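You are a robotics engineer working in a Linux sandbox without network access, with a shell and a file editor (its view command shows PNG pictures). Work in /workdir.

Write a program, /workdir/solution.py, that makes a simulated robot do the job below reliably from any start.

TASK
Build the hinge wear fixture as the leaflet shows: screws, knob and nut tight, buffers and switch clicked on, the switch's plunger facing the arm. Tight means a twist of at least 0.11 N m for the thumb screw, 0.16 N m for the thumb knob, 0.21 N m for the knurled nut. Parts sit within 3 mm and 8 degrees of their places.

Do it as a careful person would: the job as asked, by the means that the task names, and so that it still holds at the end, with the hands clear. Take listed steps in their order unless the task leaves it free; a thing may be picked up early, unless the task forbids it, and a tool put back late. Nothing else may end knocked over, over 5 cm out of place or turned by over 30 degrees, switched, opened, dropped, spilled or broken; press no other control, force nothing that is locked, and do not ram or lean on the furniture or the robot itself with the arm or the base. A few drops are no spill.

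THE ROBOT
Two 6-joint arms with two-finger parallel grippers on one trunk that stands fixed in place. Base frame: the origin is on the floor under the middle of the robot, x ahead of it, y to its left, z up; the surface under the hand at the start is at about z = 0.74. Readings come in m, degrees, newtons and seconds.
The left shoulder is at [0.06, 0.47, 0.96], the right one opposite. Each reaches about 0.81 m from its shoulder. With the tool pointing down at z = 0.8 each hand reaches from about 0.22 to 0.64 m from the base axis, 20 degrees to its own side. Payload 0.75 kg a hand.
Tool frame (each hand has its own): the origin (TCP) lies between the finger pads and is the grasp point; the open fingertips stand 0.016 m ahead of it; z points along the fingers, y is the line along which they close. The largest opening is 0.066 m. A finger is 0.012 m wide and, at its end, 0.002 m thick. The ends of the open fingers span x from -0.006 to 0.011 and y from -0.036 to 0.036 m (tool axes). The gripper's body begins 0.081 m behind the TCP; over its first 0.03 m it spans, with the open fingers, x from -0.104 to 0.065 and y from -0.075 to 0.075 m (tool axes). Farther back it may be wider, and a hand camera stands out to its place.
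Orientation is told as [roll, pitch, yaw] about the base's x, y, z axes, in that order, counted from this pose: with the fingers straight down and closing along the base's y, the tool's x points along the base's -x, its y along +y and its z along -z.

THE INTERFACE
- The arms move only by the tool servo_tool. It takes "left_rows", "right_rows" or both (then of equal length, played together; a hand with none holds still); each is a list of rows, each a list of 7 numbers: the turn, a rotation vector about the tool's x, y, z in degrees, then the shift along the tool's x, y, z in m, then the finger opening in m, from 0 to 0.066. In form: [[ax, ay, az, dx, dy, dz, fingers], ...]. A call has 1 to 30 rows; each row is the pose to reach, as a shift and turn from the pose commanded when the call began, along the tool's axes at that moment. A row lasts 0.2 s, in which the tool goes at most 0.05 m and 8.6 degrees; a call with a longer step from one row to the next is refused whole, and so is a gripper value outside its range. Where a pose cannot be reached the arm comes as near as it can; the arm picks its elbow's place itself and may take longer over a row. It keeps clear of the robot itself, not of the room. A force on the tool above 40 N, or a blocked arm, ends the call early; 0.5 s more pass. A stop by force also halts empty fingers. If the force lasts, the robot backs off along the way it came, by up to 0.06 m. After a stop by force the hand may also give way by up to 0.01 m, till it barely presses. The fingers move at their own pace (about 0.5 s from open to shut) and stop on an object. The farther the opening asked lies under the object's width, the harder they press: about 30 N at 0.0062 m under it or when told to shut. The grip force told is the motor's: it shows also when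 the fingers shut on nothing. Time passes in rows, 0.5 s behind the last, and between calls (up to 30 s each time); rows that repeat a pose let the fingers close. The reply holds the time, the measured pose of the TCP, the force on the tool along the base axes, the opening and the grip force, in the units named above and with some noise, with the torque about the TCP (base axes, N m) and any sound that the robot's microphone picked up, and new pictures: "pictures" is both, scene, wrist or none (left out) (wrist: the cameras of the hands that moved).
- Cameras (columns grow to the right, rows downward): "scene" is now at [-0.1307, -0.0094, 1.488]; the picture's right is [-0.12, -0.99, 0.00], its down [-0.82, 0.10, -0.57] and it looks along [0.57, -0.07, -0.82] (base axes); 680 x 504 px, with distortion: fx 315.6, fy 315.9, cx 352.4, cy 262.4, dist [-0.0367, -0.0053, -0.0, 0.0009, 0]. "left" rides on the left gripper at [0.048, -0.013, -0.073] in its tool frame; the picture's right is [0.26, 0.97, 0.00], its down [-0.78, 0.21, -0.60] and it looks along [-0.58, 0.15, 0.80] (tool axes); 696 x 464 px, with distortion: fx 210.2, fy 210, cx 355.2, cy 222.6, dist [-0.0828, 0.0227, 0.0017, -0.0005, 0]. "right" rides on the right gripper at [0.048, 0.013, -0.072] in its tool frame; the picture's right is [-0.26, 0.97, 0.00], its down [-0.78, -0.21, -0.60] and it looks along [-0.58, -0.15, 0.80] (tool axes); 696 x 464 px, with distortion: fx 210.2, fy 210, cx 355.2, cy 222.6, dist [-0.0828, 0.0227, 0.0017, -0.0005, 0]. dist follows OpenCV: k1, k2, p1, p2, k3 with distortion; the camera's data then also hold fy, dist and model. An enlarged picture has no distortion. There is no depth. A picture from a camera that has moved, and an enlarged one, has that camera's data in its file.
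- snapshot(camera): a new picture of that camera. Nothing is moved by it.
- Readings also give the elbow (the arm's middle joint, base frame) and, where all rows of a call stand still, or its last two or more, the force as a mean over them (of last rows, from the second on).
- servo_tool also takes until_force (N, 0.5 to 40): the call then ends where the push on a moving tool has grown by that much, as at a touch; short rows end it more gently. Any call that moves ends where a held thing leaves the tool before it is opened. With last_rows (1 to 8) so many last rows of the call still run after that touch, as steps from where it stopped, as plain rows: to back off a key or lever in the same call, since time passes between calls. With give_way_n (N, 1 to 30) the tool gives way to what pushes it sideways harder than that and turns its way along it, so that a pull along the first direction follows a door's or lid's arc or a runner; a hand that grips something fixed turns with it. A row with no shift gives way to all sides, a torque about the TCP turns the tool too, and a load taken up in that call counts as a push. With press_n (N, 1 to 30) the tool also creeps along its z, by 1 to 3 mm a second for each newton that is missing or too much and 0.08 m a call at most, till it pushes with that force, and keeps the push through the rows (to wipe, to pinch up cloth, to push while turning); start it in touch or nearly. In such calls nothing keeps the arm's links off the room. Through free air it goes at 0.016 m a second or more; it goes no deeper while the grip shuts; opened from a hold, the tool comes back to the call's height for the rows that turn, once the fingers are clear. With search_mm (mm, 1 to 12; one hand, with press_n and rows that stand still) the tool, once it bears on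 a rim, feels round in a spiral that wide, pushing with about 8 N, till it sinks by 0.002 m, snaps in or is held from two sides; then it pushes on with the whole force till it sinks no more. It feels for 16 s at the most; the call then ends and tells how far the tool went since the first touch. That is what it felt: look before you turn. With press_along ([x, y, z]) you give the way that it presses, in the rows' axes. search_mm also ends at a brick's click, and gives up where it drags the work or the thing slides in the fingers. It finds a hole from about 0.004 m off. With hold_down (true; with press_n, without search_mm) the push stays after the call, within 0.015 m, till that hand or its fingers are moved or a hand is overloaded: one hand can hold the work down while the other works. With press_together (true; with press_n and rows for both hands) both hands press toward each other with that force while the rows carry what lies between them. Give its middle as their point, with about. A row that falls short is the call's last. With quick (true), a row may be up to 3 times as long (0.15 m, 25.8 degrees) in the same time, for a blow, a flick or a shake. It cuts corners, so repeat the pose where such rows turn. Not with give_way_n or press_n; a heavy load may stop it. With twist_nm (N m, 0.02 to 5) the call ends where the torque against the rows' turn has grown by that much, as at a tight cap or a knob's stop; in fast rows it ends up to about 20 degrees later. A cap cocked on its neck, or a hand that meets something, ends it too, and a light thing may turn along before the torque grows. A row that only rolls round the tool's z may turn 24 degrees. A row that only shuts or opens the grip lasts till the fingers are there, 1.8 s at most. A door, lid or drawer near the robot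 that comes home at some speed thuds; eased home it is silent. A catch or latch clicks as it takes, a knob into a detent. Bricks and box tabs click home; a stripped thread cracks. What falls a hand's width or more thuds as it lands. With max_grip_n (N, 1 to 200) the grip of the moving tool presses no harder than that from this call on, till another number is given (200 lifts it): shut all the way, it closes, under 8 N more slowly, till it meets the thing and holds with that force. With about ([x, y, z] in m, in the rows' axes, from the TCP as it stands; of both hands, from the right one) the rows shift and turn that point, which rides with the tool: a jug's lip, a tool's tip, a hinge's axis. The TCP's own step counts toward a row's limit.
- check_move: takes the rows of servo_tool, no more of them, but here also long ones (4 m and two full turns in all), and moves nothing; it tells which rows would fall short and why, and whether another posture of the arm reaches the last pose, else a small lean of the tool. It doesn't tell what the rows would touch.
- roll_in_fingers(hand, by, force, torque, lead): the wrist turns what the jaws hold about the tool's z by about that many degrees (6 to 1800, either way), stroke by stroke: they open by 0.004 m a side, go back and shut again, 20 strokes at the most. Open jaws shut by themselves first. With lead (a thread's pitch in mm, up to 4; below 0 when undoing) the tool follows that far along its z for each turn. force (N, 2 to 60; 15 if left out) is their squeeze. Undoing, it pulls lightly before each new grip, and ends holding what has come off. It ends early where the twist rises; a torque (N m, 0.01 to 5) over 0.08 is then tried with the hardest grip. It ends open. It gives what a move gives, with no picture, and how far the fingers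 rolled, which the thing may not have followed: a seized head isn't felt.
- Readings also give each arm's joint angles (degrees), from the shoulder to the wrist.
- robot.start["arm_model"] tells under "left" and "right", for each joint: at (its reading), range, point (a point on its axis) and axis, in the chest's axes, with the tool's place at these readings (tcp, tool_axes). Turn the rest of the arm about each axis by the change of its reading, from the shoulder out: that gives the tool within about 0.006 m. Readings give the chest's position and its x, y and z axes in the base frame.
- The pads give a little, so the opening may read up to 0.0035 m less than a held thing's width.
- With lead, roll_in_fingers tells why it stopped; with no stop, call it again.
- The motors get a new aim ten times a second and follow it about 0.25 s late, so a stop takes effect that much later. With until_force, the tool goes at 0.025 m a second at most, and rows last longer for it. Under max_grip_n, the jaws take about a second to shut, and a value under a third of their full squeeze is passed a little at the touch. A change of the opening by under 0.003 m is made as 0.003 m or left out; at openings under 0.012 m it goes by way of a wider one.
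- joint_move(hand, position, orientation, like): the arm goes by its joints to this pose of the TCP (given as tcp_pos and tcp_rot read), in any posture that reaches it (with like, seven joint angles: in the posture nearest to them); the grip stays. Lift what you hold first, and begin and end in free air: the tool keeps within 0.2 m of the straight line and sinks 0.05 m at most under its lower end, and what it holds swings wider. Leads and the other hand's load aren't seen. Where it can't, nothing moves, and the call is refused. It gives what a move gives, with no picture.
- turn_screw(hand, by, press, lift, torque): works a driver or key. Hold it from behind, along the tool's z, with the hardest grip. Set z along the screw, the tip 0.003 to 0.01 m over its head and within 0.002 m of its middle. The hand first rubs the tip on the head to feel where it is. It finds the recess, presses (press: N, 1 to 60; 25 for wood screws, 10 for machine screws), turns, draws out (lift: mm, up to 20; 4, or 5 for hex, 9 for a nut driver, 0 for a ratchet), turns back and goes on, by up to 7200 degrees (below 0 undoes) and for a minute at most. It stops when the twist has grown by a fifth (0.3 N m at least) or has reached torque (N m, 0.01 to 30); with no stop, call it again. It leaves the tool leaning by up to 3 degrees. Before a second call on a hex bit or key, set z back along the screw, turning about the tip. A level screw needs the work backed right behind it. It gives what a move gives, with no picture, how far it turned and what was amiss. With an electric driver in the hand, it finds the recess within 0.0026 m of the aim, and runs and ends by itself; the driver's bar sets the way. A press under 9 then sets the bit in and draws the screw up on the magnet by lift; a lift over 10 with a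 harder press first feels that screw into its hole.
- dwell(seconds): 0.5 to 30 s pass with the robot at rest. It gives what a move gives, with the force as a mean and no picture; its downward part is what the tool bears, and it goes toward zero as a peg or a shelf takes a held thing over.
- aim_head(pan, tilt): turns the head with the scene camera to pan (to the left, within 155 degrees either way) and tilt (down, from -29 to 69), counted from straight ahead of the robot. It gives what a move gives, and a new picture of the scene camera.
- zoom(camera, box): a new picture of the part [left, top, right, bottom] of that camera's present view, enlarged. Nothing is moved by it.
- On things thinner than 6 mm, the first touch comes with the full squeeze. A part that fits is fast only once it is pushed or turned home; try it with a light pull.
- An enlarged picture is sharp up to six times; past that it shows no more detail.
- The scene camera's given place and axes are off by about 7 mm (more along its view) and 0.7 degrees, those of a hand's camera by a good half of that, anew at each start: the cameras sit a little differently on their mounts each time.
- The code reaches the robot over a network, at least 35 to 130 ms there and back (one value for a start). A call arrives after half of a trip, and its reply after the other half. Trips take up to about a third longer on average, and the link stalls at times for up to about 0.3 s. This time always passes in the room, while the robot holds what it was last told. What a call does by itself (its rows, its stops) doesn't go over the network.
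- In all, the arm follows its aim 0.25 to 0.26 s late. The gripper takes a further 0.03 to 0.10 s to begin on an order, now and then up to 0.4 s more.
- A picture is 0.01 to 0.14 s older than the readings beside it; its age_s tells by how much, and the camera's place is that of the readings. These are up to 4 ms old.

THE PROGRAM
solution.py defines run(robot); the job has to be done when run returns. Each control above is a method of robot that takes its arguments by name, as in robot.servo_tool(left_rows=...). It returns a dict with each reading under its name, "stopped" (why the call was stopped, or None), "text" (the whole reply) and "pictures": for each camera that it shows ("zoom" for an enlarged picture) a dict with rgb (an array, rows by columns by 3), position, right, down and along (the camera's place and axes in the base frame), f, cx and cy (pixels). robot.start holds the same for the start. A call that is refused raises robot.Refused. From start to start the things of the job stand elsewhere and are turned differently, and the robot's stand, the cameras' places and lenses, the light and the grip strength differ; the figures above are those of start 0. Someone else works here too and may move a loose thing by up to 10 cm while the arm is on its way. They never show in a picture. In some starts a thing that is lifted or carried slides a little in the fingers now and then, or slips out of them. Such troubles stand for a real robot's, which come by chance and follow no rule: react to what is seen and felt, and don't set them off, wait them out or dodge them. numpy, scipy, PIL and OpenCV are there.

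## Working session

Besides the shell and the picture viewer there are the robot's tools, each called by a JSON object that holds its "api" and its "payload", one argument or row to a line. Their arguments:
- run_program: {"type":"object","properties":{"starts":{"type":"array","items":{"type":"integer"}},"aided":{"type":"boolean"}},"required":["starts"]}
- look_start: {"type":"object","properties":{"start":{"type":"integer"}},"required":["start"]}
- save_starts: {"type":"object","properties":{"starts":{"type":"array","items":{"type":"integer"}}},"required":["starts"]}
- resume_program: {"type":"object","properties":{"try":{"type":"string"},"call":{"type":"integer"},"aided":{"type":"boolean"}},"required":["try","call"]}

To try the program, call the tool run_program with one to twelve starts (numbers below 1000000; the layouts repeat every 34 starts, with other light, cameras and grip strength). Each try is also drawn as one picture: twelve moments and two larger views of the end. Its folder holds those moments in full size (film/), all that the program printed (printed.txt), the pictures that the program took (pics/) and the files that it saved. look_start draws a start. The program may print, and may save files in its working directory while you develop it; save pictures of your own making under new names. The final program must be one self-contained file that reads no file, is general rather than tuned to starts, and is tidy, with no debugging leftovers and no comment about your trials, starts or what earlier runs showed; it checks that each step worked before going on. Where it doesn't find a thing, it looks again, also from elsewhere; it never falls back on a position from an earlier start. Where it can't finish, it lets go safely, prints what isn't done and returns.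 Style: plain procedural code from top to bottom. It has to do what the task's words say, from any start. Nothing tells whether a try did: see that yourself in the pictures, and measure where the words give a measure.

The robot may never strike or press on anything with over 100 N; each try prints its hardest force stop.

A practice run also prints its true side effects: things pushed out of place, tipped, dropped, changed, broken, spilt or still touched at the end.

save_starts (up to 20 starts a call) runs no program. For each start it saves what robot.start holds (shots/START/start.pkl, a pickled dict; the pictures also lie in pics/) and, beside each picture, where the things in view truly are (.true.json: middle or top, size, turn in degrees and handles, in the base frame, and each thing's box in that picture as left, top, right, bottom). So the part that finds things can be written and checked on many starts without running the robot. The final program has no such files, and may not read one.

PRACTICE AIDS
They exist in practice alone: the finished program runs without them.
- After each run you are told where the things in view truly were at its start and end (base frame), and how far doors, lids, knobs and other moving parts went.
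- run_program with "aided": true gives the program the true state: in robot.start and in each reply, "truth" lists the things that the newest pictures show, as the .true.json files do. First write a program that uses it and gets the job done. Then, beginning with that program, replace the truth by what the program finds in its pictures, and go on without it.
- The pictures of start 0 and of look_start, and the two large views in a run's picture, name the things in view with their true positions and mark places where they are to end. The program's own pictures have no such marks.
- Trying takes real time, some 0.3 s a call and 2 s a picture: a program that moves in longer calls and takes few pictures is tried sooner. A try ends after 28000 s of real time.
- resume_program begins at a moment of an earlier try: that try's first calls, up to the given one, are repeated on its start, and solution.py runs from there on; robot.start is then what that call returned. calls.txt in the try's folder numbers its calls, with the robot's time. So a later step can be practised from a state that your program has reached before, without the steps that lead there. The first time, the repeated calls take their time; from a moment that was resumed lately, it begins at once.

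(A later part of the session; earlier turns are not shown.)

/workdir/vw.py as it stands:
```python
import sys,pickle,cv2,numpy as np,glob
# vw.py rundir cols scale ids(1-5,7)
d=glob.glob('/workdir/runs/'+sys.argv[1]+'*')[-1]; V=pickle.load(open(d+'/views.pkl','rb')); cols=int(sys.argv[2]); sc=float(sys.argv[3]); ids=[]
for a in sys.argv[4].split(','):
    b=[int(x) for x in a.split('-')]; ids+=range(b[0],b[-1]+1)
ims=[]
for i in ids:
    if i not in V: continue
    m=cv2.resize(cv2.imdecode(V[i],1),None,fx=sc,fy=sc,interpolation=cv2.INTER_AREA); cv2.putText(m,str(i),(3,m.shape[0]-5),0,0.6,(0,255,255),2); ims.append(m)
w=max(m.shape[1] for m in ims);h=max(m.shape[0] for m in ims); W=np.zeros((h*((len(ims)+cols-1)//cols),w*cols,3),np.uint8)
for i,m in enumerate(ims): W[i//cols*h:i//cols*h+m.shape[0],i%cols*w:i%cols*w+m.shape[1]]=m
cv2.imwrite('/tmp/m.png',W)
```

```bash
cd /workdir; sed -n 1680,2200p solution.py
```

```text
def lane(goal):
    """For each pixel of the map, how far it is from what the fixture sweeps on its way to the goal."""
    area = paint(np.ones(MAP_SIZE[::-1], np.uint8), np.vstack([footprint(state.fixture.T), footprint(goal)]), 0)
    return cv2.distanceTransform(area, cv2.DIST_L2, 3)


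def least_under(thing, distances):
    return distances[map_cells(moved(thing.T, thing.cloud))].min()


def reach_cost(T):
    """How awkward it is, with the fixture at T, to work on it from above and to bring the long parts to it."""
    tools = shift(*moved(T, [(-123, 20, 70), (-123, -20, 70), (-75, 0, 130), (85, 0, 133)]).T) @ TOOL_DOWN
    cost = np.minimum(np.min([posture_costs(hand, tools, 20) for hand in HANDS], axis=0), 99).sum()
    for name, point in (("switch", (20, 52, 76)), ("door arm", (15, 0, 143))):
        thing, point = state.things[name], moved(T, [point])
        if thing.T is not None and not thing.base:
            hand = HANDS[int(centre(thing)[1] < 0)]
            tool = shift(*point.T) @ tool_poses(heading(point - SHOULDER[hand]), 12, 0)
            cost += min(posture_costs(hand, tool, 20)[0], 6)
    return cost


def working_place():
    """The place for the fixture that is best to reach and disturbs least."""
    start, options = state.fixture.T, []
    square = turn("z", 90 * np.sign(heading(start[:3, 0])))
    for goal in shift(*grid(range(400, 521, 10), range(-250, 251, 10))) @ square:
        nearer, aside = start[0, 3] - goal[0, 3], abs(start[1, 3] - goal[1, 3])
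        if aside < 10 + 0.35 * nearer and state.spare[map_cells(moved(goal, box(-150, 150, -70, 70, 0, 0)))].min() > 4:
            cost = np.mean([reach_cost(shift(x, y) @ goal) for x, y in ((0, 0), (4, 5), (4, -5))])
            options.append((cost + abs(nearer) / 60 + aside / 25, goal))
    for _, goal in sorted(options, key=lambda option: option[0]):
        rack = state.things["rack"]
        if rack.T is None or least_under(rack, lane(goal)) > 10:
            return goal
    return start


def leaning_tools(points, opening, rise, distance=0):
    """Tool poses of all leans with the pads' middle that far short of the points, and what they cost each hand."""
    k, bearing, tilt, spin = grid(range(len(points)), range(-90, 91, 15), range(0, 61, 10), (0, 180))
    tools = shift(*np.array(points)[k].T) @ tool_poses(bearing, tilt, spin) @ shift(*-PAD - [0, 0, distance])
    return tools, tool_costs(tools, opening, rise)


def pulling_tool(hand, point, way, hooks):
    """The best tool pose to pull with: shut fingertips standing on the point, or fingers round a post there."""
    map_room()
    tools, costs = leaning_tools([point + [0, 0, 14 * hooks]], 1 if hooks else 32, 45)
    costs += posture_costs(hand, shift(*way) @ tools, 45)
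    costs += 15 * tools[:, 0, 2] ** 2 if hooks else 30 * (1 - abs(tools[:, 0, 1]))
    costs[1 - HANDS.index(hand)] = np.inf
    tool = cheapest(tools, costs)[1]
    tips = moved(tool, [(-1.9, 0, 15.7), (8.1, 0, 15.7)])
    return shift(*(point - tips[tips[:, 2].argmin()]) * hooks) @ tool


def pull_fixture(goal):
    """Draws the fixture to the goal, with one hand pressed into the block's pocket and the other one on a post."""
    fixture = state.fixture
    near = -np.sign(fixture.T[0, 1])
    hook, grip = HANDS if near < 0 else HANDS[::-1]
    tools, ways = {}, {}
    for hand, point in ((grip, (128.1, near * 50, 44)), (hook, (-103, near * 20, 39.5))):
        ways[hand] = (moved(goal, point) - moved(fixture.T, point)) * [1, 1, 0]
        hold = inverse(fixture.T) @ pulling_tool(hand, moved(fixture.T, point), ways[hand], hand == hook)
        state.arms[hand].opening = 0 if hand == hook else 34
        go_to(hand, joints_for(hand, shift(z=45) @ fixture.T @ hold))
        sight_base(hand, fixture, moved(fixture.T, point))
        tools[hand] = fixture.T @ hold
        slide(hand, shift(z=12) @ tools[hand])
        settle(hand, shift(z=2) @ tools[hand], 1.5)
    set_opening(grip, 0)
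    slide(hook, shift(z=-4) @ tools[hook], 0.1)
    tools[hook] = shift(-3.5, 0, miss(hook, tools[hook])[2]) @ tools[hook]
    forces = {hook: np.array([-8.0, 0, -12]), grip: np.array([-8.0, 0, 0])}
    ends = np.r_[0, np.linspace(0, 1, int(max(length(way) for way in ways.values()) / 15) + 3), 1]
    for share, end in zip(ends, ends[1:]):
        commands = {}
        for hand, way in ways.items():
            goals = joints_for(hand, shift(*np.outer(way, np.linspace(share, end, 5))) @ tools[hand])
            loads = [bend(hand, q, forces[hand] * (end > 0 or [0, 0, 1])) for q in goals]
            commands[hand] = (aimed(goals[0], goals) + np.clip(loads, -5, 5))[1:]
        send(commands)
        lags = {hand: miss(hand, shift(*way * end) @ tools[hand]) for hand, way in ways.items()}
        for hand, lag in lags.items():
            forces[hand] = np.clip(forces[hand] - 0.6 * (lag - np.clip(lag, -4, 4)), (-20, -5, -10), (0, 5, 0))
        forces[hook][2] = 0.6 * forces[hook][0] - 10 - state.setbacks
        if abs(lags[hook][2]) > 5 or length(lags[hook]) > 19 or not grips(grip, 15.7):
            break
    for hand in HANDS:
        relax(hand)
    move_fixture(shift(*moved(true_tool(grip), PAD)[:2] - moved(tools[grip], PAD)[:2]) @ fixture.T)
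    set_opening(grip, 34)
    for hand in HANDS:
        lift(hand)


def bring_within_reach():
    """Clears the way and draws the fixture nearer, till the fingers can work on it from above."""
    for _ in range(8):
        goal = working_place()
        now, best = reach_cost(state.fixture.T), reach_cost(goal)
        if now < best + (20 if state.things["bracket"].base else 3):
            return
        if now < 99 and length(footprint(state.fixture.T) - footprint(goal), axis=1).max() < 15:
            return
        for name in STEPS:
            with suppress(Trouble):
                look_for(state.things[name])
        distances = lane(goal)
        berths = {name: 55 if name == "switch" else 10 for name in STEPS}
        in_lane = [thing for thing in placed()
                   if not thing.base and least_under(thing, distances) < berths.get(thing.name, 0)]
        for thing in sorted(in_lane, key=lambda thing: berths[thing.name] - thing.height):
            state.spare[distances < berths[thing.name] + 8] = 0
            fetch(thing, goal @ on_fixture(thing), aside=True)
        if not in_lane:
            pull_fixture(goal)
        survey()
    raise Trouble("the fixture does not come within reach")


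# ------------------------------------------------------------------------------------- assembly

def step(base, seat, depth, stop=0, twist=0, clicks=False, hang=8.5, tilt=8, play=3):
    """Where a part sits on its base, and how far it slides on.

    At the stop above its seat, a thread takes it, to be tightened to the twist in N m, or a catch that clicks.
    When it is let go, it may still hang higher, tilt and lie aside by its play.
    """
    return Record(base=base, seat=shift(*seat), depth=depth, stop=stop, twist=twist, clicks=clicks,
                  hang=stop or hang, tilt=tilt, play=play)


STEPS = {"bracket": step("fixture", (-75, 0, 40), 4.5, hang=0, tilt=1.3),
         "first screw": step("bracket", (-48, 20, -7), 12, 5.5, 0.11),
         "second screw": step("bracket", (-48, -20, -7), 12, 5.5, 0.11),
         "thrust washer": step("bracket", (0, 0, 5), 80),
         "bearing": step("bracket", (0, 0, 9), 76),
         "door arm": step("bracket", (0, 0, 23), 62, hang=0.5, play=4.5),
         "bush": step("bracket", (0, 0, 24), 61, hang=10.5),
         "sleeve": step("bracket", (0, 0, 43), 42),
         "top washer": step("bracket", (0, 0, 63), 22),
         "knob": step("bracket", (0, 0, 67.5), 17.5, 7.5, 0.16),
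         "black disc": step("door arm", (160, 0, 12), 53),
         "silver disc": step("door arm", (160, 0, 24), 41),
         "gold disc": step("door arm", (160, 0, 36), 29),
         "nut": step("door arm", (160, 0, 48), 17, 7.5, 0.21),
         "switch": step("fixture", (20, 52, 46.7), 8.2, 1.5, clicks=True),
         "first buffer": step("fixture", (128.1, 50, 55.2), 11.8, 1.5, clicks=True),
         "second buffer": step("fixture", (128.1, -50, 55.2), 11.8, 1.5, clicks=True)}


def on_fixture(thing):
    """The part's pose in the fixture's frame when all is built."""
    if thing is state.fixture:
        return np.eye(4)
    return on_fixture(state.things[STEPS[thing.name].base]) @ STEPS[thing.name].seat


def built_before(thing, seat):
    """The fixture and the parts that come before the thing, as they will stand when the thing's seat is there."""
    names = ["fixture", *STEPS]
    return [Record(solids=other.solids, T=seat @ inverse(on_fixture(thing)) @ on_fixture(other))
            for other in map(state.things.get, names[:names.index(thing.name)])]


def seat_of(thing):
    return state.things[STEPS[thing.name].base].T @ STEPS[thing.name].seat


def raised(thing):
    """How high the part is above its seat."""
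    return (inverse(seat_of(thing)) @ thing.T)[2, 3]


def sits(thing, T, height):
    """Whether the part in the pose T is on its seat, or straight above it by no more than the height."""
    off, task = inverse(seat_of(thing)) @ T, STEPS[thing.name]
    return length(off[:2, 3]) < task.play and -6 < off[2, 3] < height + 3 and lean(off) < task.tilt


def slide_on(hand, tool, task, boldness):
    """Lowers the held part from its entry to its stop; tells how high above the seat it comes to rest.

    Where it catches, it is lifted a little and tried with another aim, the farther off the greater the boldness.
    """
    depth, stop = task.depth, task.stop
    slide(hand, shift(z=depth + 11) @ tool)
    sag = max(depth + 11 - miss(hand, tool)[2], 0)
    aim = shift(z=-depth - 3) @ settle(hand, shift(z=depth + 3) @ tool, 0.7, sag)
    height, caught_at, catches = depth + 3, depth, 0
    while True:
        height = max(height - 8, stop - 4)
        lower(hand, shift(z=height) @ aim)
        off = miss(hand, tool)
        if off[2] < stop + 2.5 and height < stop:
            return off[2]
        if off[2] > height + 4:
            catches, caught_at = 1 + catches * (off[2] > caught_at - 5), min(caught_at, off[2])
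            if catches > (3 if off[2] < task.hang + 2.5 else 8):
                return off[2]
            radius = (1.1 + boldness / 2) * np.sqrt(catches - 1) if off[2] > depth - 2.5 else 0.25 * (catches - 1)
            search = radius * np.array([np.cos(2.4 * catches + boldness), np.sin(2.4 * catches + boldness)])
            aim, height = shift(*search - 0.6 * np.clip(off[:2], -2, 2)) @ aim, off[2] + 3
            slide(hand, shift(z=height + 1) @ aim, 0.15)


def put_on(thing):
    """Fetches the part and slides it onto its seat, as far as it goes without turning or force."""
    task = STEPS[thing.name]
    base = state.things[task.base]
    move = fetch(thing, seat_of(thing))
    hand = move.hand
    for attempt in range(4):
        map_room()
        target = moved(seat_of(thing), [0, 0, task.depth])
        tool = holding_pose(hand, seat_of(thing), move.put)
        lookout = viewing_pose(hand, shift(z=task.depth) @ tool, target, 12 * (attempt % 2))
        if not attempt:
            bring_over(hand, shift(z=12) @ lookout)
        slide(hand, lookout)
        check_hold(hand)
        sight_base(hand, base, target)
        tool = holding_pose(hand, seat_of(thing), move.put)
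        state.clicked = False
        height = slide_on(hand, tool, task, min(attempt, 2))
        if height < task.hang + 2.5 + np.clip(task.depth - task.hang - 6, 0, attempt + 1):
            break
        slide(hand, shift(z=task.depth + 14) @ tool)
    else:
        raise Trouble(f"the {thing.name} does not go on")
    relax(hand)
    let_go(hand)
    thing.base, thing.T = base, shift(z=height) @ seat_of(thing)
    check_seat(hand, thing, task.hang)


def ease_in(bush):
    """Works the door arm to and fro across the pin, so that the bush drops into its hole."""
    door_arm = state.things["door arm"]
    map_room(door_arm)
    choices, widths, _ = grasps(door_arm)
    tools = door_arm.T @ choices[widths == door_arm.width]
    hand, tool = cheapest(tools, tool_costs(tools, door_arm.width + 12, 60))
    arm = state.arms[hand]
    arm.opening = door_arm.width + 16
    bring_over(hand, shift(z=60) @ tool)
    slide(hand, shift(z=15) @ tool)
    settle(hand, tool, 1.4)
    relax(hand)
    set_opening(hand, 0)
    tool = true_tool(hand)
    for angle in np.radians(state.chance.uniform(0, 360) + 157.5 * np.arange(10)):
        way = np.array([np.cos(angle), np.sin(angle), 0])
        goal = joints_for(hand, shift(*5 * way + [0, 0, 1]) @ tool)
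        rows = spaced(hand, aimed(arm.q, [goal]) + bend(hand, goal, 2.5 * way), 0.05)
        send({hand: rows + rows[-1:]})
    relax(hand)
    set_opening(hand, door_arm.width + 12)
    lift(hand)
    check_seat(hand, bush, STEPS["bush"].hang)


def fit_over_seat(view, thing, way, height):
    """The best fit of the part, turned that way, between its seat and a little more than the height above it."""
    seat = seat_of(thing)
    errors = freedom(moved(seat, thing.grips[0].point * [0, 0, 1]), 1, (0.7, 0.7, 3))
    fits = [fit(view, thing.shape, shift(z=z) @ seat @ way, errors, 0, (8, 6, 4, 3, 2, 1.5, 1))
            for z in range(0, int(height) + 13, 3)]
    for found in fits:
        found.support *= min(found.count / 60, 1)
        if thing.name == "bracket":  # its plate's outline also fits the empty pocket
            found.support = min(found.support, 3 * shank_support(view, thing, found.T))
    return best_fit(fits)


def check_seat(hand, thing, height):
    """Sees that the part sits on its seat, or at most by the height above it.

    The first look is from where the hand is, if one is given; in doubt, it looks from other sides too.
    """
    looks = []
    while len(looks) < 3:
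        if looks or not hand:
            map_room()
            tools, costs = leaning_tools([moved(thing.T, [0, 0, thing.height])], FULL_OPENING, 10, 45)
            hand, tool = cheapest(tools, costs + state.chance.uniform(0, 12, costs.shape))
            bring_over(hand, tool)
        set_opening(hand, FULL_OPENING)
        sight_fixture(hand, centre(thing))
        seat = seat_of(thing)
        view = hand_view(hand, moved(thing.T, thing.cloud), 14)
        view.blockers += in_the_way(thing)
        found = fit_over_seat(view, thing, np.eye(4), height)
        if found.support < 0.85 and thing.round and not thing.even:
            upturned = fit_over_seat(view, thing, upside_down(thing), height)
            found = upturned if upturned.support > found.support + 0.12 else found
        off = to_twist(inverse(seat) @ found.T)
        if found.support > 0.45 and sits(thing, found.T, height):
            thing.T = seat @ (shift(z=off[5] * (off[5] > 2.3)) if thing.round else turn("z", off[2]))
            return
        looks.append(found)
    if best_fit(looks).support > 0.55:
        thing.T = best_fit(looks).T
    else:
        thing.T = thing.base = None
    raise Trouble(f"the {thing.name} does not sit on its seat")


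def tighten(thing):
    """Screws the part down stroke by stroke, and then slowly up to its twist."""
    task = STEPS[thing.name]
    map_room(thing)
    opening, spins = thing.width + 7, np.arange(-150, 151, 5)
    tools = seat_of(thing) @ shift(z=thing.height - 4) @ turn("z", np.arange(360)) @ TOOL_DOWN @ shift(-1, 0, -PAD[2])
    hand = cheapest(tools, tool_costs(tools, opening, 20))[0]
    arm, angles = state.arms[hand], joints_for(hand, tools)[:, 5]
    tools = tools[abs(angles - spins[:, None]).argmin(1)]
    blocked = np.flatnonzero(np.r_[True, gripper_room(tools, opening) < 3, True])
    k = np.diff(blocked).argmax()
    tool, first, last = tools[blocked[k]], spins[blocked[k]], spins[blocked[k + 1] - 2]
    arm.opening = FULL_OPENING
    bring_over(hand, shift(z=task.stop + 28) @ tool)
    tool = shift(*spot(hand, thing, 2)[:2, 3]) @ tool
    arm.opening = opening + 6
    slide(hand, shift(z=task.stop + 18) @ tool, 0.1)

    def grip_anew():
        rolls = np.linspace(arm.q[5], first, int(abs(arm.q[5] - first) / 23) + 2)
        back = [np.r_[arm.command[:5], angle] for angle in rolls]
        send({hand: back[:1] * 2 + back + back[-1:]}, [arm.opening] + [opening] * (len(back) + 2))
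        if length(miss(hand, tool)) > 2.3:
            slide(hand, shift(z=14) @ tool, 0.2)
            settle(hand, tool, 0.8)
            relax(hand)
        set_opening(hand, 0)
        if not grips(hand, thing.width):
            raise Trouble(f"the fingers miss the {thing.name}")

    def roll(angle, **options):
        rows = [arm.command + [0, 0, 0, 0, 0, a] for a in np.linspace(0, angle, int(angle / 9) + 2)[1:]]
        reply = send({hand: rows + rows[-1:]}, **options)
        return np.inf if reply["stopped"] else (arm.command - arm.q - friction(arm.q))[5] / JOINT_GIVE[5]

    def snug():
        """Turns on in small steps till the twist is well over what is asked; tells the most that was felt."""
        set_opening(hand, opening)
        slide(hand, shift(z=15) @ true_tool(hand), 0.2)
        grip_anew()
        twists, start = [0], true_tool(hand)
        while max(twists) < 1.4 * task.twist and len(twists) < 12 and arm.command[5] + 4 < last:
            twists.append(roll(4))
            if max(twists) > task.twist and length((true_tool(hand) - start)[:2, 3]) > 2:
                break  # the fingers are rolling off sideways
        return max(twists)

    turned, felt = 0, []
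    while sum(twist > 1.4 * task.twist for twist in felt) < 2 and sum(twist > 1.1 * task.twist for twist in felt) < 4:
        if turned > 360 * (task.depth + 5):
            raise Trouble(f"the {thing.name} turns without getting tight")
        if felt and felt[-1] > 0.8 * task.twist:
            felt.append(snug())
        else:
            grip_anew()
            felt = [min(roll(last - first, twist_nm=task.twist), task.twist)]
        turned += last - first
    set_opening(hand, opening)
    thing.T = seat_of(thing)
    lift(hand)
    check_seat(hand, thing, 0)


def press_home(thing):
    """Presses on the part with the fingertips, harder and harder, till it clicks or is down on its seat."""
    task = STEPS[thing.name]
    opening, state.clicked = 0 if task.clicks else 14, False
    map_room(thing)
    hand, tool = cheapest(*leaning_tools([moved(thing.T, [0, 0, thing.height + 6])], opening + 1, 35))
    state.arms[hand].opening = FULL_OPENING
    bring_over(hand, shift(z=30) @ tool)
    tool = shift(*spot(hand, thing, 2)[:2, 3]) @ tool
    set_opening(hand, opening)
    settle(hand, shift(z=5) @ tool, 0.7)
    with suppress(Blocked):
        slide(hand, shift(z=-2) @ tool, 0.05)
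        levels = [miss(hand, tool)[2]] * 2
        for force in range(4, 37, 4):
            sunk = levels[0] - levels[-2] > raised(thing) - 1.5 and levels[-2] - levels[-1] < 0.4
            if state.clicked or (sunk and force > 12 and not task.clicks):
                break
            goal = joints_for(hand, shift(z=levels[-1]) @ tool)
            load = bend(hand, goal, [0, 0, -force])
            rows = spaced(hand, [goal - droop(goal) + load + np.clip(load / 0.3, -1, 1) * friction(goal)], 0.1)
            send({hand: rows + rows[-1:]})
            levels.append(miss(hand, tool)[2])
    thing.T = seat_of(thing)
    lift(hand)
    check_seat(hand, thing, 0)
    if task.clicks and not state.clicked and state.setbacks < 3:
        raise Trouble(f"the {thing.name} does not click")


def may_have_dropped_on(thing):
    """Whether a loose part is seen nowhere, or about where its seat is."""
    return thing.T is None or length((centre(thing) - moved(seat_of(thing), thing.middle))[:2]) < 60


def mount(thing):
    task = STEPS[thing.name]
    state.clicked &= state.setbacks > 0
    if state.setbacks and not thing.base and may_have_dropped_on(thing):
        thing.base, thing.T = state.things[task.base], seat_of(thing)
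    if state.setbacks and thing.base:
        with suppress(Trouble):
            check_seat(None, thing, task.hang)
        if not thing.base:
            survey()
    if state.setbacks and not thing.base and thing.name == "first screw":
        bracket = state.things["bracket"]
        if bracket.base and sits(bracket, bracket.T, 0):
            check_seat(None, bracket, 0)
        mount(bracket)
    if not thing.base or not sits(thing, thing.T, task.hang):
        put_on(thing)
    if thing.name == "bush" and raised(thing) > 6:
        ease_in(thing)
    if task.twist:
        tighten(thing)
    elif not state.clicked if task.clicks else thing.round and raised(thing) > 2.3:
        press_home(thing)


# -------------------------------------------------------------------------------------- the job

def prepare():
    """Finds the fixture, learns the errors of the arms and of the head's camera from it, and finds the parts."""
    view = scene_view()
    read_table(view, True)
    calibrate()
    fixture = state.fixture
    found = fit(make_view(view.rgb, view.T, view.f, view.centre), fixture.shape, fixture.T,
                freedom(view.T[:3, 3], 0.7, 7), 30, WIDE[5:])
    if found.support > 0.6:
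        state.scene_error = fixture.T @ inverse(found.T) @ state.scene_error
    survey()


def clear_hands():
    """Sets down what a hand still holds where it came from, lets go and parks the arms."""
    for hand, arm in state.arms.items():
        if state.room is None:
            travel(hand, [parking(hand)])
        elif arm.held and grips(hand, arm.width):
            lift(hand)
            bring_over(hand, shift(z=40) @ arm.taken_at)
            touch_down(hand, arm.taken_at)
            let_go(hand)
        elif length(arm.q - parking(hand)) > 5:
            arm.held = None
            relax(hand)
            set_opening(hand, arm.opening or arm.gap + 9)
            lift(hand)
    park(*HANDS)


def persist(action, *things):
    """Does the action. After a setback it clears the hands, looks at everything anew and tries another way."""
    for state.setbacks in range(7):
        try:
            if state.setbacks:
                clear_hands()
            if state.setbacks and action is not prepare:
                survey()
                bring_within_reach()
            action(*things)
            return
        except Exception as trouble:
            print("Setback:", trouble)
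    raise Trouble("too many setbacks")


def run(robot):
    start_up(robot)
    to_do = list(STEPS)
    try:
        persist(prepare)
        persist(bring_within_reach)
        while to_do:
            persist(mount, state.things[to_do[0]])
            to_do.pop(0)
    except Trouble:
        print("Not done:", ", ".join(to_do))
    for _ in range(3):
        with suppress(Trouble, robot.Refused):
            clear_hands()
            return
    print("Not done: clearing the hands")
```

```bash
cd /workdir/src; cat off.py; echo ------; cat reg.py; echo ------; cat tv.py; echo -----; cat debug.py; echo ----; cat ed.py; echo; cat build.py; grep -n "def spot" -A46 p8_handle.py; grep -n "def pick" -A36 p8_handle.py
```

```text
from lib import *
def load(run,call):
    r=Record(start={}); return resume(r,run,call)
------
from tv import *
import pickle, multiprocessing as mp
data=pickle.load(open('/tmp/tops.pkl','rb')); seen=set(); D=[]
for d in data:
    n=int(d[0].split('start')[1])
    if n not in seen and (len(sys.argv)<2 or str(n) in sys.argv[1:]): seen.add(n); D.append(d)
def one(i):
    run,rgb,T,f,c,P=D[i]
    cv2.setNumThreads(1)
    v=make_view(rgb,T,f,c); fresh(); state.setbacks=0
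    read_table(v,True)
    sc={n:s for n,s in state.report}
    if len(placed())<len(state.things): read_table(v,False,SURE); sc.update({n:s for n,s in state.report if n not in sc})
    out=[]
    for k,t in state.things.items():
        if t.T is None: out.append(k+' MISSING'); continue
        if P[k] is None: out.append('%s new %s'%(k,centre(t).round())); continue
        alt=[P[o] for o in P if o.split()[-1]==k.split()[-1] and k.split()[-1] in('screw','buffer') and P[o] is not None] or [P[k]]
        d=min(length(centre(t)[:2]-moved(A,t.middle)[:2]) for A in alt)
        if d>9 or (t.round and t.stands and abs(lean(t.T)-lean(P[k]))>10): out.append('%s off %d %s lean %d'%(k,d,centre(t).round(),lean(t.T)))
    s=' '.join('%.2f'%sc[k][0,0] if k in sc and len(sc[k]) else ' -  ' for k in ('bracket','gold disc','bearing'))
    return '%s %s %s'%(run,s,'; '.join(out)), {k:(sc[k][0,0] if k in sc and len(sc[k]) else 0) for k in state.things}
if __name__=='__main__':
    with mp.Pool(int(os.environ.get('NP',2))) as p: R=p.map(one,range(len(D)))
    for l,s in R:
        if len(sys.argv)>1 or len(l.split())>4 or min(s[k] for k in ('bracket','gold disc','bearing'))<1.45: print(l)
    print({k:round(float(min(s[k] for _,s in R)),2) for k in R[0][1]})
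------
"""offline: the k-th top view of a run"""
from off import *
import replay, glob, os
def topview(run,k=0):
    d=f'/workdir/runs/{run}/pics/'
    fs=sorted(glob.glob(d+'*.png'),key=lambda f:int(os.path.basename(f).split('_')[0]))
    i=[i for i,f in enumerate(fs) if f.endswith('scene.png') and '/000_' not in f][k]
    p=replay.loadpic(fs[i]); Z=iter(fs[i+1:i+9])
    state.robot=Record(zoom=lambda **k:{"pictures":{"zoom":replay.loadpic(next(Z))}})
    return top_view(make_view(p["rgb"],told_pose(p),p["f"],(p["cx"],p["cy"])),"scene")
def fresh():
    state.things=make_things(); state.fixture=state.things['fixture']; state.report=[]
def painted(numbers):
    pal=np.array([(220,210,180),(120,115,100),(200,200,255),(0,0,0),(30,60,140),(60,100,255),(0,150,0),(220,190,90),(255,255,0),(230,170,0),(160,110,60),(170,80,30),(255,130,0),(255,0,0),(160,0,200),(255,255,255),(0,255,255),(255,0,255)],np.uint8)
    return pal[numbers]
-----
import pickle, time, sys
from PIL import Image
np.set_printoptions(precision=2, suppress=True, linewidth=220)
LOG = []
TEXT = []
VIEWS = {}
T0 = time.time()
state.shown = 0
def say(*a):
    TEXT.append(f"[{getattr(state,'calls',0)}|{time.time()-T0:.0f}s] " + " ".join(str(x) for x in a))
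def log(kind, *a):
    if kind == "send":
        r = a[2]
        LOG.append((kind, a[0], a[1], {k: v for k, v in r.items() if k not in ("pictures", "text")}))
        if r["stopped"]: say("STOPPED", r["stopped"])
        for l in r["text"].split("\n"):
            if not l.startswith(("time", "left_", "right_", "left joints", "right joints", "chest", "head pan", "stop")): say("TEXT", l[:200])
def drawn(view, *founds):
    im = view.rgb.copy()
    for found in founds:
        if found is not None and found.count:
            for u, w in zip(project(view, found.edges.points), found.weights):
                cv2.circle(im, tuple(int(a) for a in u * 16), 14, (0, 255, 0) if w > 0.5 else (255, 0, 0), -1, cv2.LINE_AA, 4)
    return im
def show(name, view, *founds):
    im = drawn(view, *founds)
    text = f"{getattr(state,'calls',0)} {name} " + " ".join(f"{f.support:.2f}/{f.count}" for f in founds if f is not None)
    cv2.putText(im, text, (4, 20), 0, 0.7, (255, 0, 255), 2)
    state.shown += 1
    VIEWS[state.shown] = cv2.imencode(".jpg", im[..., ::-1], [1, 85])[1]
    say("view", state.shown, text)
    LOG.append(("view", name, state.calls, view.T, view.f, view.centre, [f and f.T for f in founds], {h: (a.q, a.gap) for h, a in state.arms.items()}))
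class Counted:
    def __init__(self, robot):
        self.robot, self.start, self.Refused = robot, robot.start, robot.Refused
        state.calls = getattr(state, "calls", 0)
    def __getattr__(self, name):
        def call(**k):
            r = getattr(self.robot, name)(**k)
            state.calls += 1
            if "truth" in r and r["truth"]: state.truth = r["truth"]
            return r
        return call
def checkpoint(name):
    keep = {k: v for k, v in vars(state).items() if k not in ("robot", "reply", "raw", "room", "report", "truth")}
    keep["surroundings"] = cv2.imencode(".png", np.uint16(state.surroundings))[1]; keep["spare"] = cv2.imencode(".png", np.uint8(np.minimum(state.spare, 99)))[1]
    keep["arms"] = {h: Record(**{**vars(a), "lens": Record(rgb=np.zeros(a.lens.rgb.shape[:2] + (0,)), f=a.lens.f, centre=a.lens.centre, T=a.lens.T)}) for h, a in state.arms.items()}
    pickle.dump(keep, open(f"ck_{state.calls}.pkl", "wb"))
    say("checkpoint", name, state.calls)
    if name.startswith("mounted") and getattr(state, "truth", None): say("truth", [(t["name"][:12], [round(1000 * z - 740) for z in t["foot_top_z"]], round(1000 * t["centre"][2] - 740), t["tilt"]) for t in state.truth if t["foot_top_z"][0] > 0.77])
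    dump()
def restore(robot, path):
    vars(state).update(pickle.load(open(path, "rb")))
    state.robot = robot; state.setbacks = 0; state.chance = getattr(state, "chance", np.random.default_rng(0))
    state.surroundings = np.float32(cv2.imdecode(state.surroundings, -1)); state.spare = np.float32(cv2.imdecode(state.spare, -1))
    if "left_tcp_pos" in robot.start: take_readings(robot.start)
def dump():
    pickle.dump(VIEWS, open("views.pkl", "wb"))
    pickle.dump(LOG, open("log.pkl", "wb")); open("say.txt", "w").write("\n".join(TEXT) + "\n")
def truth_pose(name, k=0):
    t = [t for t in state.truth if t["name"] == name][k]
    return shift(t["centre"][0] * 1000, t["centre"][1] * 1000, t["foot_top_z"][0] * 1000 - 740) @ turn("z", t["yaw"])


NAMES = {"hinge fixture": "fixture", "pin bracket": "bracket", "thrust bearing": "bearing", "flanged bush": "bush", "spacer sleeve": "sleeve",
         "black load disc": "black disc", "silver load disc": "silver disc", "gold load disc": "gold disc", "thumb knob": "knob", "knurled nut": "nut", "count switch": "switch"}
def truth_things(truth):
    out = {}
    for t in truth:
        name = NAMES.get(t["name"], t["name"])
        if name == "thumb screw": name = "second screw" if "first screw" in out else "first screw"
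        if name not in state.things: continue
        th = state.things[name]
        T = shift(t["centre"][0] * 1000, t["centre"][1] * 1000, t["centre"][2] * 1000 - 740) @ turn("z", t["yaw"]) @ turn("y", t["tilt"]) @ shift(*-th.middle)
        if t["tilt"] == 0: T[2, 3] = t["foot_top_z"][0] * 1000 - 740
        out[name] = T
    return out
def scene_look(name, point, half=120):
    p = state.robot.snapshot(camera="scene")["pictures"]["scene"] if not hasattr(state, "scene") else None
    if p: state.scene = make_view(p["rgb"], told_pose(p), p["f"], (p["cx"], p["cy"]))
    c = project(state.scene, np.array(point, float)); r = half * pixels_per_mm(state.scene, point)
    show(name, zoomed("scene", [c[0] - r, c[1] - r * .74, c[0] + r, c[1] + r * .74]))
def tell(r):
    say("  ->", r["stopped"], "|", " / ".join(l for l in r["text"].split("\n") if not any(k in l for k in ("_tcp", "angles", "elbow", "chest", "head pan")) and not l.startswith(state.quiet))[:700])
    return r
state.quiet = "right"
def resume(robot, run, call):
    import glob
    restore(robot, glob.glob(f"/workdir/runs/{run}{'' if '_' in run else '_*'}/ck_{call}.pkl")[0]); state.shown = 0
    fresh = make_things()
    for n, t in state.things.items():
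        for k, v in vars(fresh[n]).items():
            if k not in ("T", "base", "guesses", "fast"): setattr(t, k, v)
    return state.things
def show_table(v):
    im = v.rgb.copy()
    for t in placed():
        M = inverse(v.T) @ t.T
        for u in project(v, moved(t.T, outline(t.shape, inverse(M)[:3, 3], 3 / v.f)[0])): cv2.circle(im, tuple(int(a) for a in u * 16), 10, (255, 0, 0) if t.name != 'sleeve' else (0, 255, 255), -1, cv2.LINE_AA, 4)
    state.shown += 1
    VIEWS[state.shown] = cv2.imencode(".jpg", im[..., ::-1], [1, 88])[1]
    R = dict(state.report)
    say("view", state.shown, "table; missing", [t.name for t in state.things.values() if t.T is None], "weak", [(t.name, R[t.name][0, 0].round(2)) for t in placed() if not t.base and t.name in R and len(R[t.name]) and R[t.name][0, 0] < 1.3], "odd", [(t.name, round(float(lean(t.T))), round(float(t.T[2, 3]))) for t in placed() if not t.base and (abs(lean(t.T) - 90 * (not t.stands)) > 5)])
----
def sub(f,*pairs):
    s=open(f).read()
    for a,b in zip(pairs[::2],pairs[1::2]):
        assert a in s,(f,a)
        s=s.replace(a,b)
    open(f,'w').write(s)
def between(f,a,b,new):
    s=open(f).read(); i=s.index(a); j=s.index(b,i) if b else len(s); open(f,'w').write(s[:i]+new+s[j:])

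import sys, glob, re, os
os.chdir('/workdir/src')
final = len(sys.argv) > 1 and sys.argv[1] == 'final'
files = sorted(glob.glob('p[0-9]*.py'))
text = ''.join(open(f).read() for f in files)
if final:
    text = ''.join(re.sub(r'#F ', '', l) for l in text.splitlines(True) if not l.rstrip().endswith('#D'))
    open('/workdir/solution.py', 'w').write(text.rstrip() + '\n')
else:
    text += '\n\n' + open('debug.py').read()
    open('/workdir/src/lib.py', 'w').write(text)
    if len(sys.argv) > 1:
        text = text.replace('def run(robot):', 'def whole(robot):') + open(sys.argv[1]).read() + '''

def run(robot):
    try:
        experiment(Counted(robot))
    except Exception:
        import traceback; say(traceback.format_exc()); print(traceback.format_exc()[-600:])
    finally:
        say("end"); dump()
'''
        open('/workdir/solution.py', 'w').write(text)
92:def spot(hand, thing, slack):
93-    """Finds a thing within slack of its place in the hand's camera, and tells how it has moved."""
94-    view = hand_view(hand, moved(thing.T, thing.cloud), 2 * slack + 4)
95-    view.blockers += in_the_way(thing)
96-    old, before = thing.T, centre(thing)
97-
98-    def attempt(T, tip):
99-        middle = moved(T, thing.middle)
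100-        return fit(view, thing.shape, T, freedom(middle, (tip, tip, 6), (slack, slack, 2)),
101-                   int(1.4 * slack * pixels_per_mm(view, middle)), (8, 6, 4, 3, 2, 1.5, 1))
102-
103-    found = attempt(old, 0.5 if abs(wrapped(4 * lean(old))) < 12 or thing.name == "door arm" else 5)
104-    others = thing.guesses[1:6] if found.support < (0.9 if thing.round else 0.75) else []
105-    least = 0.45 if thing.base else 0.6
106-    if thing.name == "door arm":
107-        others, least = [], 0.55 if may_have_fallen(thing) else 0.85
108-    elif found.support < 0.7 and thing.round and not thing.base:
109-        turns = attitudes(thing)[0]
110-        others += [shift(*before) @ R @ shift(*-thing.middle) for R in turns[::len(turns) // 40 | 1]]
111-    elif found.support < 0.7 and not thing.base:
112-        pivot = thing.solids[0].middle
113-        rolls, pitches = grid(range(-24, 25, 12), range(-20, 21, 10))
114-        others += list(old @ shift(*pivot) @ turn("x", rolls) @ turn("y", pitches) @ shift(*-pivot))
115-    for T in others:
116-        other = attempt(T, 8)
117-        found = other if other.support > found.support + 0.05 else found
118-    if not thing.stands and not thing.base:  # a screw's head looks much the same from either end
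119-        end_for_end = attempt(found.T @ shift(z=2 * thing.solids[0].middle[2]) @ turn("y", 180), 3)
120-        found = max(found, end_for_end, key=lambda way: way.support + shank_support(view, thing, way.T) / 2)
121-    show("spot " + thing.name, view, found) #D
122-    if found.support < least:
123-        raise Trouble(f"the {thing.name} is not where it was")
124-    new = tidied(thing, found.T)
125-    axis = new[:3, 2] * (-1 if thing.even and new[:3, 2] @ old[:3, 2] < 0 else 1)
126-    swing = aligning(old[:3, 2], axis) if thing.round else pose((new @ inverse(old))[:3, :3], (0, 0, 0))
127-    change = shift(*moved(new, thing.middle)) @ swing @ shift(*-before)
128-    thing.T, thing.guesses = change @ old, []
129-    say("spot", centre(thing) - before, to_twist(swing)[:3], "at", centre(thing), lean(thing.T).round()) #D
130-    return change
131-
132-
133-def slide(hand, T, speed=0.3):
134-    """Moves along a straight line to the tool pose."""
135-    start = true_tool(hand)
136-    twist = to_twist(inverse(start) @ T)
137-    shares = np.linspace(0, 1, int(length(twist[3:]) / 12 + length(twist[:3]) / 8) + 2)[1:]
138-    goals = joints_for(hand, np.array([start @ from_twist(twist * share) for share in shares]))
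216:def pick(hand, thing, tool, width):
217-    """Takes the thing up with the tool pose, unless it turns out to lie otherwise than was thought."""
218-    arm, between_pads = state.arms[hand], moved(inverse(thing.T) @ tool, PAD)
219-    above = max(45, moved(thing.T, thing.cloud)[:, 2].max() - tool[2, 3] + 30)
220-    map_room(thing)
221-    arm.opening = roomiest(shift(z=22) @ tool, width, FULL_OPENING)
222-    bring_over(hand, shift(z=above) @ tool)
223-    thing.sought_at.append(centre(thing))
224-    change = spot(hand, thing, 12)
225-    if length(to_twist(change)[:3]) > 10:
226-        thing.sought_at.pop()
227-        thing.T = tidied(thing, thing.T)
228-        return False
229-    map_room(thing)
230-    tool = change @ tool
231-    slide(hand, shift(z=26) @ tool)
232-    tool = spot(hand, thing, 3) @ tool
233-    arm.opening = roomiest(tool, width, 17)
234-    slide(hand, shift(z=18) @ tool, 0.1)
235-    settle(hand, tool, 1.4)
236-    if miss(hand, tool)[2] > 9:
237-        raise Trouble(f"the fingers do not get round the {thing.name}")
238-    if miss(hand, tool)[2] > 3.5:
239-        relax(hand)
240-    grip = inverse(true_tool(hand)) @ thing.T
241-    arm.grip = shift(y=-moved(grip, between_pads)[1]) @ grip
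242-    arm.held, arm.width, arm.taken_at, thing.T, thing.base = thing, width, tool, None, None
243-    set_opening(hand, 0)
244-    if grips(hand, width):
245-        lift(hand)
246-    check_hold(hand)
247-    return True
248-
249-
250-def holding_pose(hand, place, planned):
251-    """The tool pose near the planned one that brings the held thing to the place."""
252-    arm = state.arms[hand]
```

```bash
cd /workdir; python vw.py 051_start70 2 0.7 196,197,199,200
```

```text
(no output)
```

View /tmp/m.png

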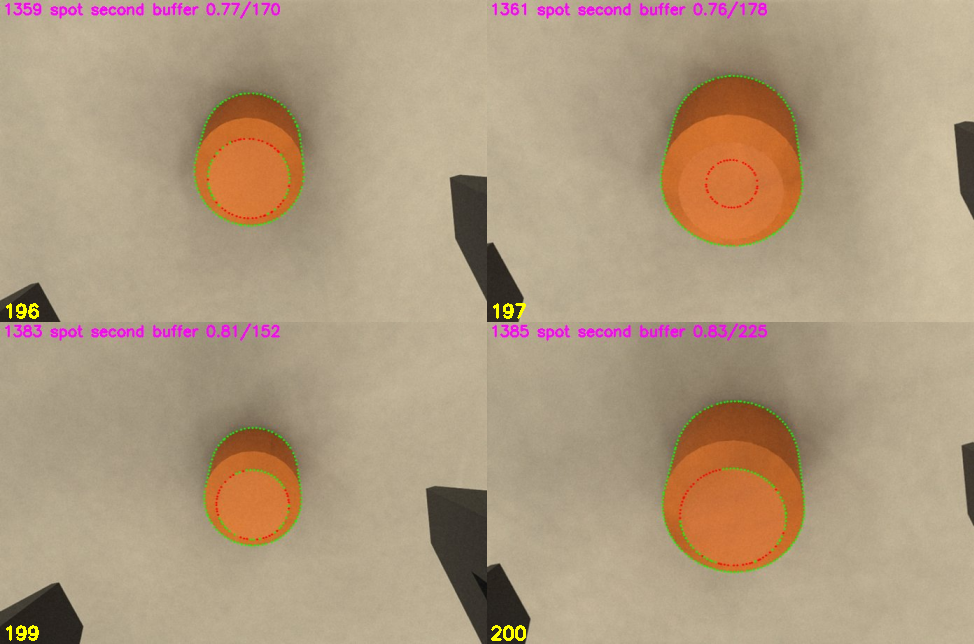

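```bash
cd /workdir; grep -h "spot .*buffer" runs/04[46]_*/say.txt runs/051_*/say.txt | awk '{print $NF}' | cut -d/ -f1 | sort -n | head -30 | tr '\n' ' '; echo; grep -n "\] spot \[" runs/04[46]_*/say.txt runs/051_*/say.txt | python -c "
import sys,re
for l in sys.stdin:
    m=re.findall(r'\[([^\]|]*)\]',l)
    v=[float(x) for x in m[1].split()]
    if sum(x*x for x in v)**.5>10: print(l.strip()[:150])
"; cat src/replay.py
```

```text
0.00 0.71 0.73 0.74 0.74 0.74 0.76 0.76 0.76 0.77 0.77 0.77 0.77 0.78 0.78 0.78 0.78 0.78 0.79 0.79 0.79 0.79 0.79 0.79 0.80 0.80 0.80 0.80 0.80 0.80 
runs/044_start24/say.txt:245:[413|1304s] spot [-10.76  -3.58  -0.49] [   3.36   -9.09 -176.45] at [282.14 144.7    9.51] 90.0
runs/044_start28/say.txt:132:[225|999s] spot [ 0.95  2.59 -2.3 ] [ 6.19 -3.43 10.37] at [482.42 273.37   7.06] 78.0
runs/044_start28/say.txt:137:[230|1017s] spot [0.44 0.52 1.75] [ 9.26 -9.72  1.08] at [482.6  274.01   8.92] 90.0
runs/044_start28/say.txt:233:[369|1280s] spot [ 5.55 11.92 -1.5 ] [  7.22  -4.1  172.39] at [398.77 494.89   9.3 ] 90.0
runs/044_start30/say.txt:221:[363|1310s] spot [ 0.62  0.92 -1.81] [ 8.46 51.22 35.95] at [360.01 407.9   17.53] 90.0
runs/046_start54/say.txt:291:[510|1675s] spot [-11.78   2.13   0.11] [ -0.94  -9.85 174.48] at [287.01 358.13  10.11] 90.0
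runs/046_start55/say.txt:274:[515|1601s] spot [-0.76 -0.69 -0.8 ] [ -0.17  -0.04 -11.65] at [538.3  161.14   9.2 ] 90.0
runs/046_start55/say.txt:510:[898|2448s] spot [-9.46 -5.34  0.73] [179.96  -3.87  -0.  ] at [566.82 335.     9.73] 0.0
runs/046_start57/say.txt:224:[384|1445s] spot [1.72 2.2  0.87] [12.69 -8.13 11.51] at [550.04 470.08  10.46] 90.0
runs/046_start57/say.txt:511:[973|2809s] spot [-3.55 13.94 -3.53] [-20.76   5.13   0.37] at [425.6  113.74  48.58] 0.0
runs/046_start57/say.txt:533:[1021|2965s] spot [-12.67 -12.71   9.12] [24.1  -4.29  0.9 ] at [431.14  86.6   55.78] 44.0
runs/046_start57/say.txt:604:[1302|3758s] spot [-0.4  10.14 -3.27] [-10.22  10.99  -1.41] at [426.68 117.63  45.23] 15.0
runs/046_start59/say.txt:838:[1196|3768s] spot [ 0.77  1.64 -3.12] [179.68 -10.79   0.  ] at [ 354.93 -299.84    7.73] 180.0
runs/046_start59/say.txt:855:[1222|3812s] spot [-0.42  1.82 -0.06] [-153.96  -88.38    0.65] at [ 399.29 -158.77   10.92] 87.0
runs/046_start64/say.txt:230:[374|1365s] spot [ 0.27  0.77 -1.42] [ 7.57 50.79 35.14] at [359.52 407.57  18.04] 89.0
runs/046_start64/say.txt:439:[662|2012s] spot [ 34.97   2.24 -10.04] [-5.95 27.75 -5.09] at [429.76 268.    65.46] 28.0
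runs/046_start64/say.txt:442:[665|2021s] spot [  2.72 -26.25  -2.64] [15.4  -5.51 -1.76] at [432.48 241.75  62.82] 25.0
runs/046_start64/say.txt:445:[668|2030s] spot [7.92 8.38 0.69] [-9.77 15.47  3.09] at [440.39 250.13  63.51] 38.0
runs/046_start64/say.txt:448:[671|2042s] spot [-15.2    1.7  -18.41] [ -4.13 -23.38   0.98] at [425.2  251.83  45.1 ] 15.0
runs/046_start64/say.txt:472:[720|2178s] spot [ 18.73 -33.21  -9.13] [ -5.23 -28.32 176.71] at [411.49 232.92  66.37] 19.0
runs/046_start64/say.txt:475:[724|2194s] spot [ -1.58   6.37 -18.86] [-23.74  -8.57  -4.11] at [409.91 239.29  47.51] 14.0
runs/046_start64/say.txt:537:[820|2426s] spot [ -5.82 -12.    -3.66] [-14.89   9.05 -14.2 ] at [425.68 -23.46  36.53] 120.0
runs/046_start64/say.txt:559:[888|2645s] spot [ -8.26 -15.51  -3.6 ] [-10.26   9.39 -16.09] at [426.46 -26.18  33.45] 120.0
runs/051_start68/say.txt:142:[251|1172s] spot [ 2.61 -1.4  -0.81] [  0.08  -0.09 -20.83] at [502.67 381.68   9.19] 90.0
runs/051_start69/say.txt:764:[1110|3374s] spot [-2.09  3.01 -3.16] [ -5.02 -14.38  -6.35] at [ 419.17 -125.92   14.01] 24.0
runs/051_start70/say.txt:918:[1361|4104s] spot [-0.19 -0.22 -2.69] [177.76  28.28   0.  ] at [ 451.86 -312.85    6.87] 180.0
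import pickle, glob, json, os, sys
import numpy as np
from PIL import Image
def loadpic(f):
    f=f[:-4]; d=json.load(open(f+'.json')); d={k:(np.array(v) if isinstance(v,list) else v) for k,v in d.items()}
    d['rgb']=np.array(Image.open(f+'.png').convert('RGB')); return d
def rundir(p): return sorted(glob.glob('/workdir/runs/'+p+'*'))[-1]
def views(p):
    """logged views of a run, rebuilt"""
    import lib
    d=rundir(p); L=pickle.load(open(d+'/log.pkl','rb')); out=[]
    fs=sorted(glob.glob(d+'/pics/*zoom.png'),key=lambda f:int(os.path.basename(f).split('_')[0]))
    Z=[int(x.split()[0]) for x in open(d+'/calls.txt') if x.split()[3:4]==['zoom']]
    for l in L:
        if l[0]=='view':
            c=fs[:len(fs)-sum(z>l[2] for z in Z)]
            out.append(lib.Record(name=l[1],call=l[2],file=c[-1],T=l[3],f=l[4],centre=l[5],found=l[6],arms=l[7]))
    return out
def getview(v):
    import lib
    return lib.make_view(loadpic(v.file)['rgb'],v.T,v.f,v.centre)
def refine(items,model,P,keys,rounds=(3,2,1.5,1.2,1,1),prior=2.0):
    """items: list of [view,T,errors]"""
    import lib
    P=dict(P)
    for s in rounds:
        m=model(P); D=[]
        for k in keys:
            m2=model(dict(P,**{k:P[k]+0.01})); D.append([(b.points-a.points)/0.01 for a,b in zip(m,m2)])
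        H=np.eye(len(keys))/prior**2; g=np.zeros(len(keys)); rs=[]; F=[]
        for it in items:
            f=lib.fit(it[0],m,it[1],it[2],0,(s*1.5,s)); F.append(f)
            if not f.count: continue
            k,ia,ib=f.raw[:,6:9].astype(int).T; fr=f.raw[:,9:10]; gg=f.edges.slopes@f.T[:3,:3]
            A=np.zeros((len(k),len(keys)))
            for j in range(len(keys)):
                for kk in np.unique(k):
                    q=k==kk; d=D[j][kk]; A[q,j]=((d[ia[q]]*(1-fr[q])+d[ib[q]]*fr[q])*gg[q]).sum(1)
            W=f.weights/(4*s*s); J=f.J
            Hp=(J*W[:,None]).T@J+np.eye(J.shape[1]); C=(A*W[:,None]).T@J
            H+=(A*W[:,None]).T@A-C@np.linalg.solve(Hp,C.T); g+=(A*W[:,None]).T@f.r; rs.append(f.r[f.weights>0.5])
        d=np.linalg.solve(H,g)
        for k,x in zip(keys,d): P[k]=round(float(P[k]+x),2)
    sd=np.sqrt(np.diag(np.linalg.inv(H)))
    print('rms',np.concatenate(rs).std().round(3),' '.join(f'{k}={P[k]}({s:.2f})' for k,s in zip(keys,sd)))
    return P,F
```

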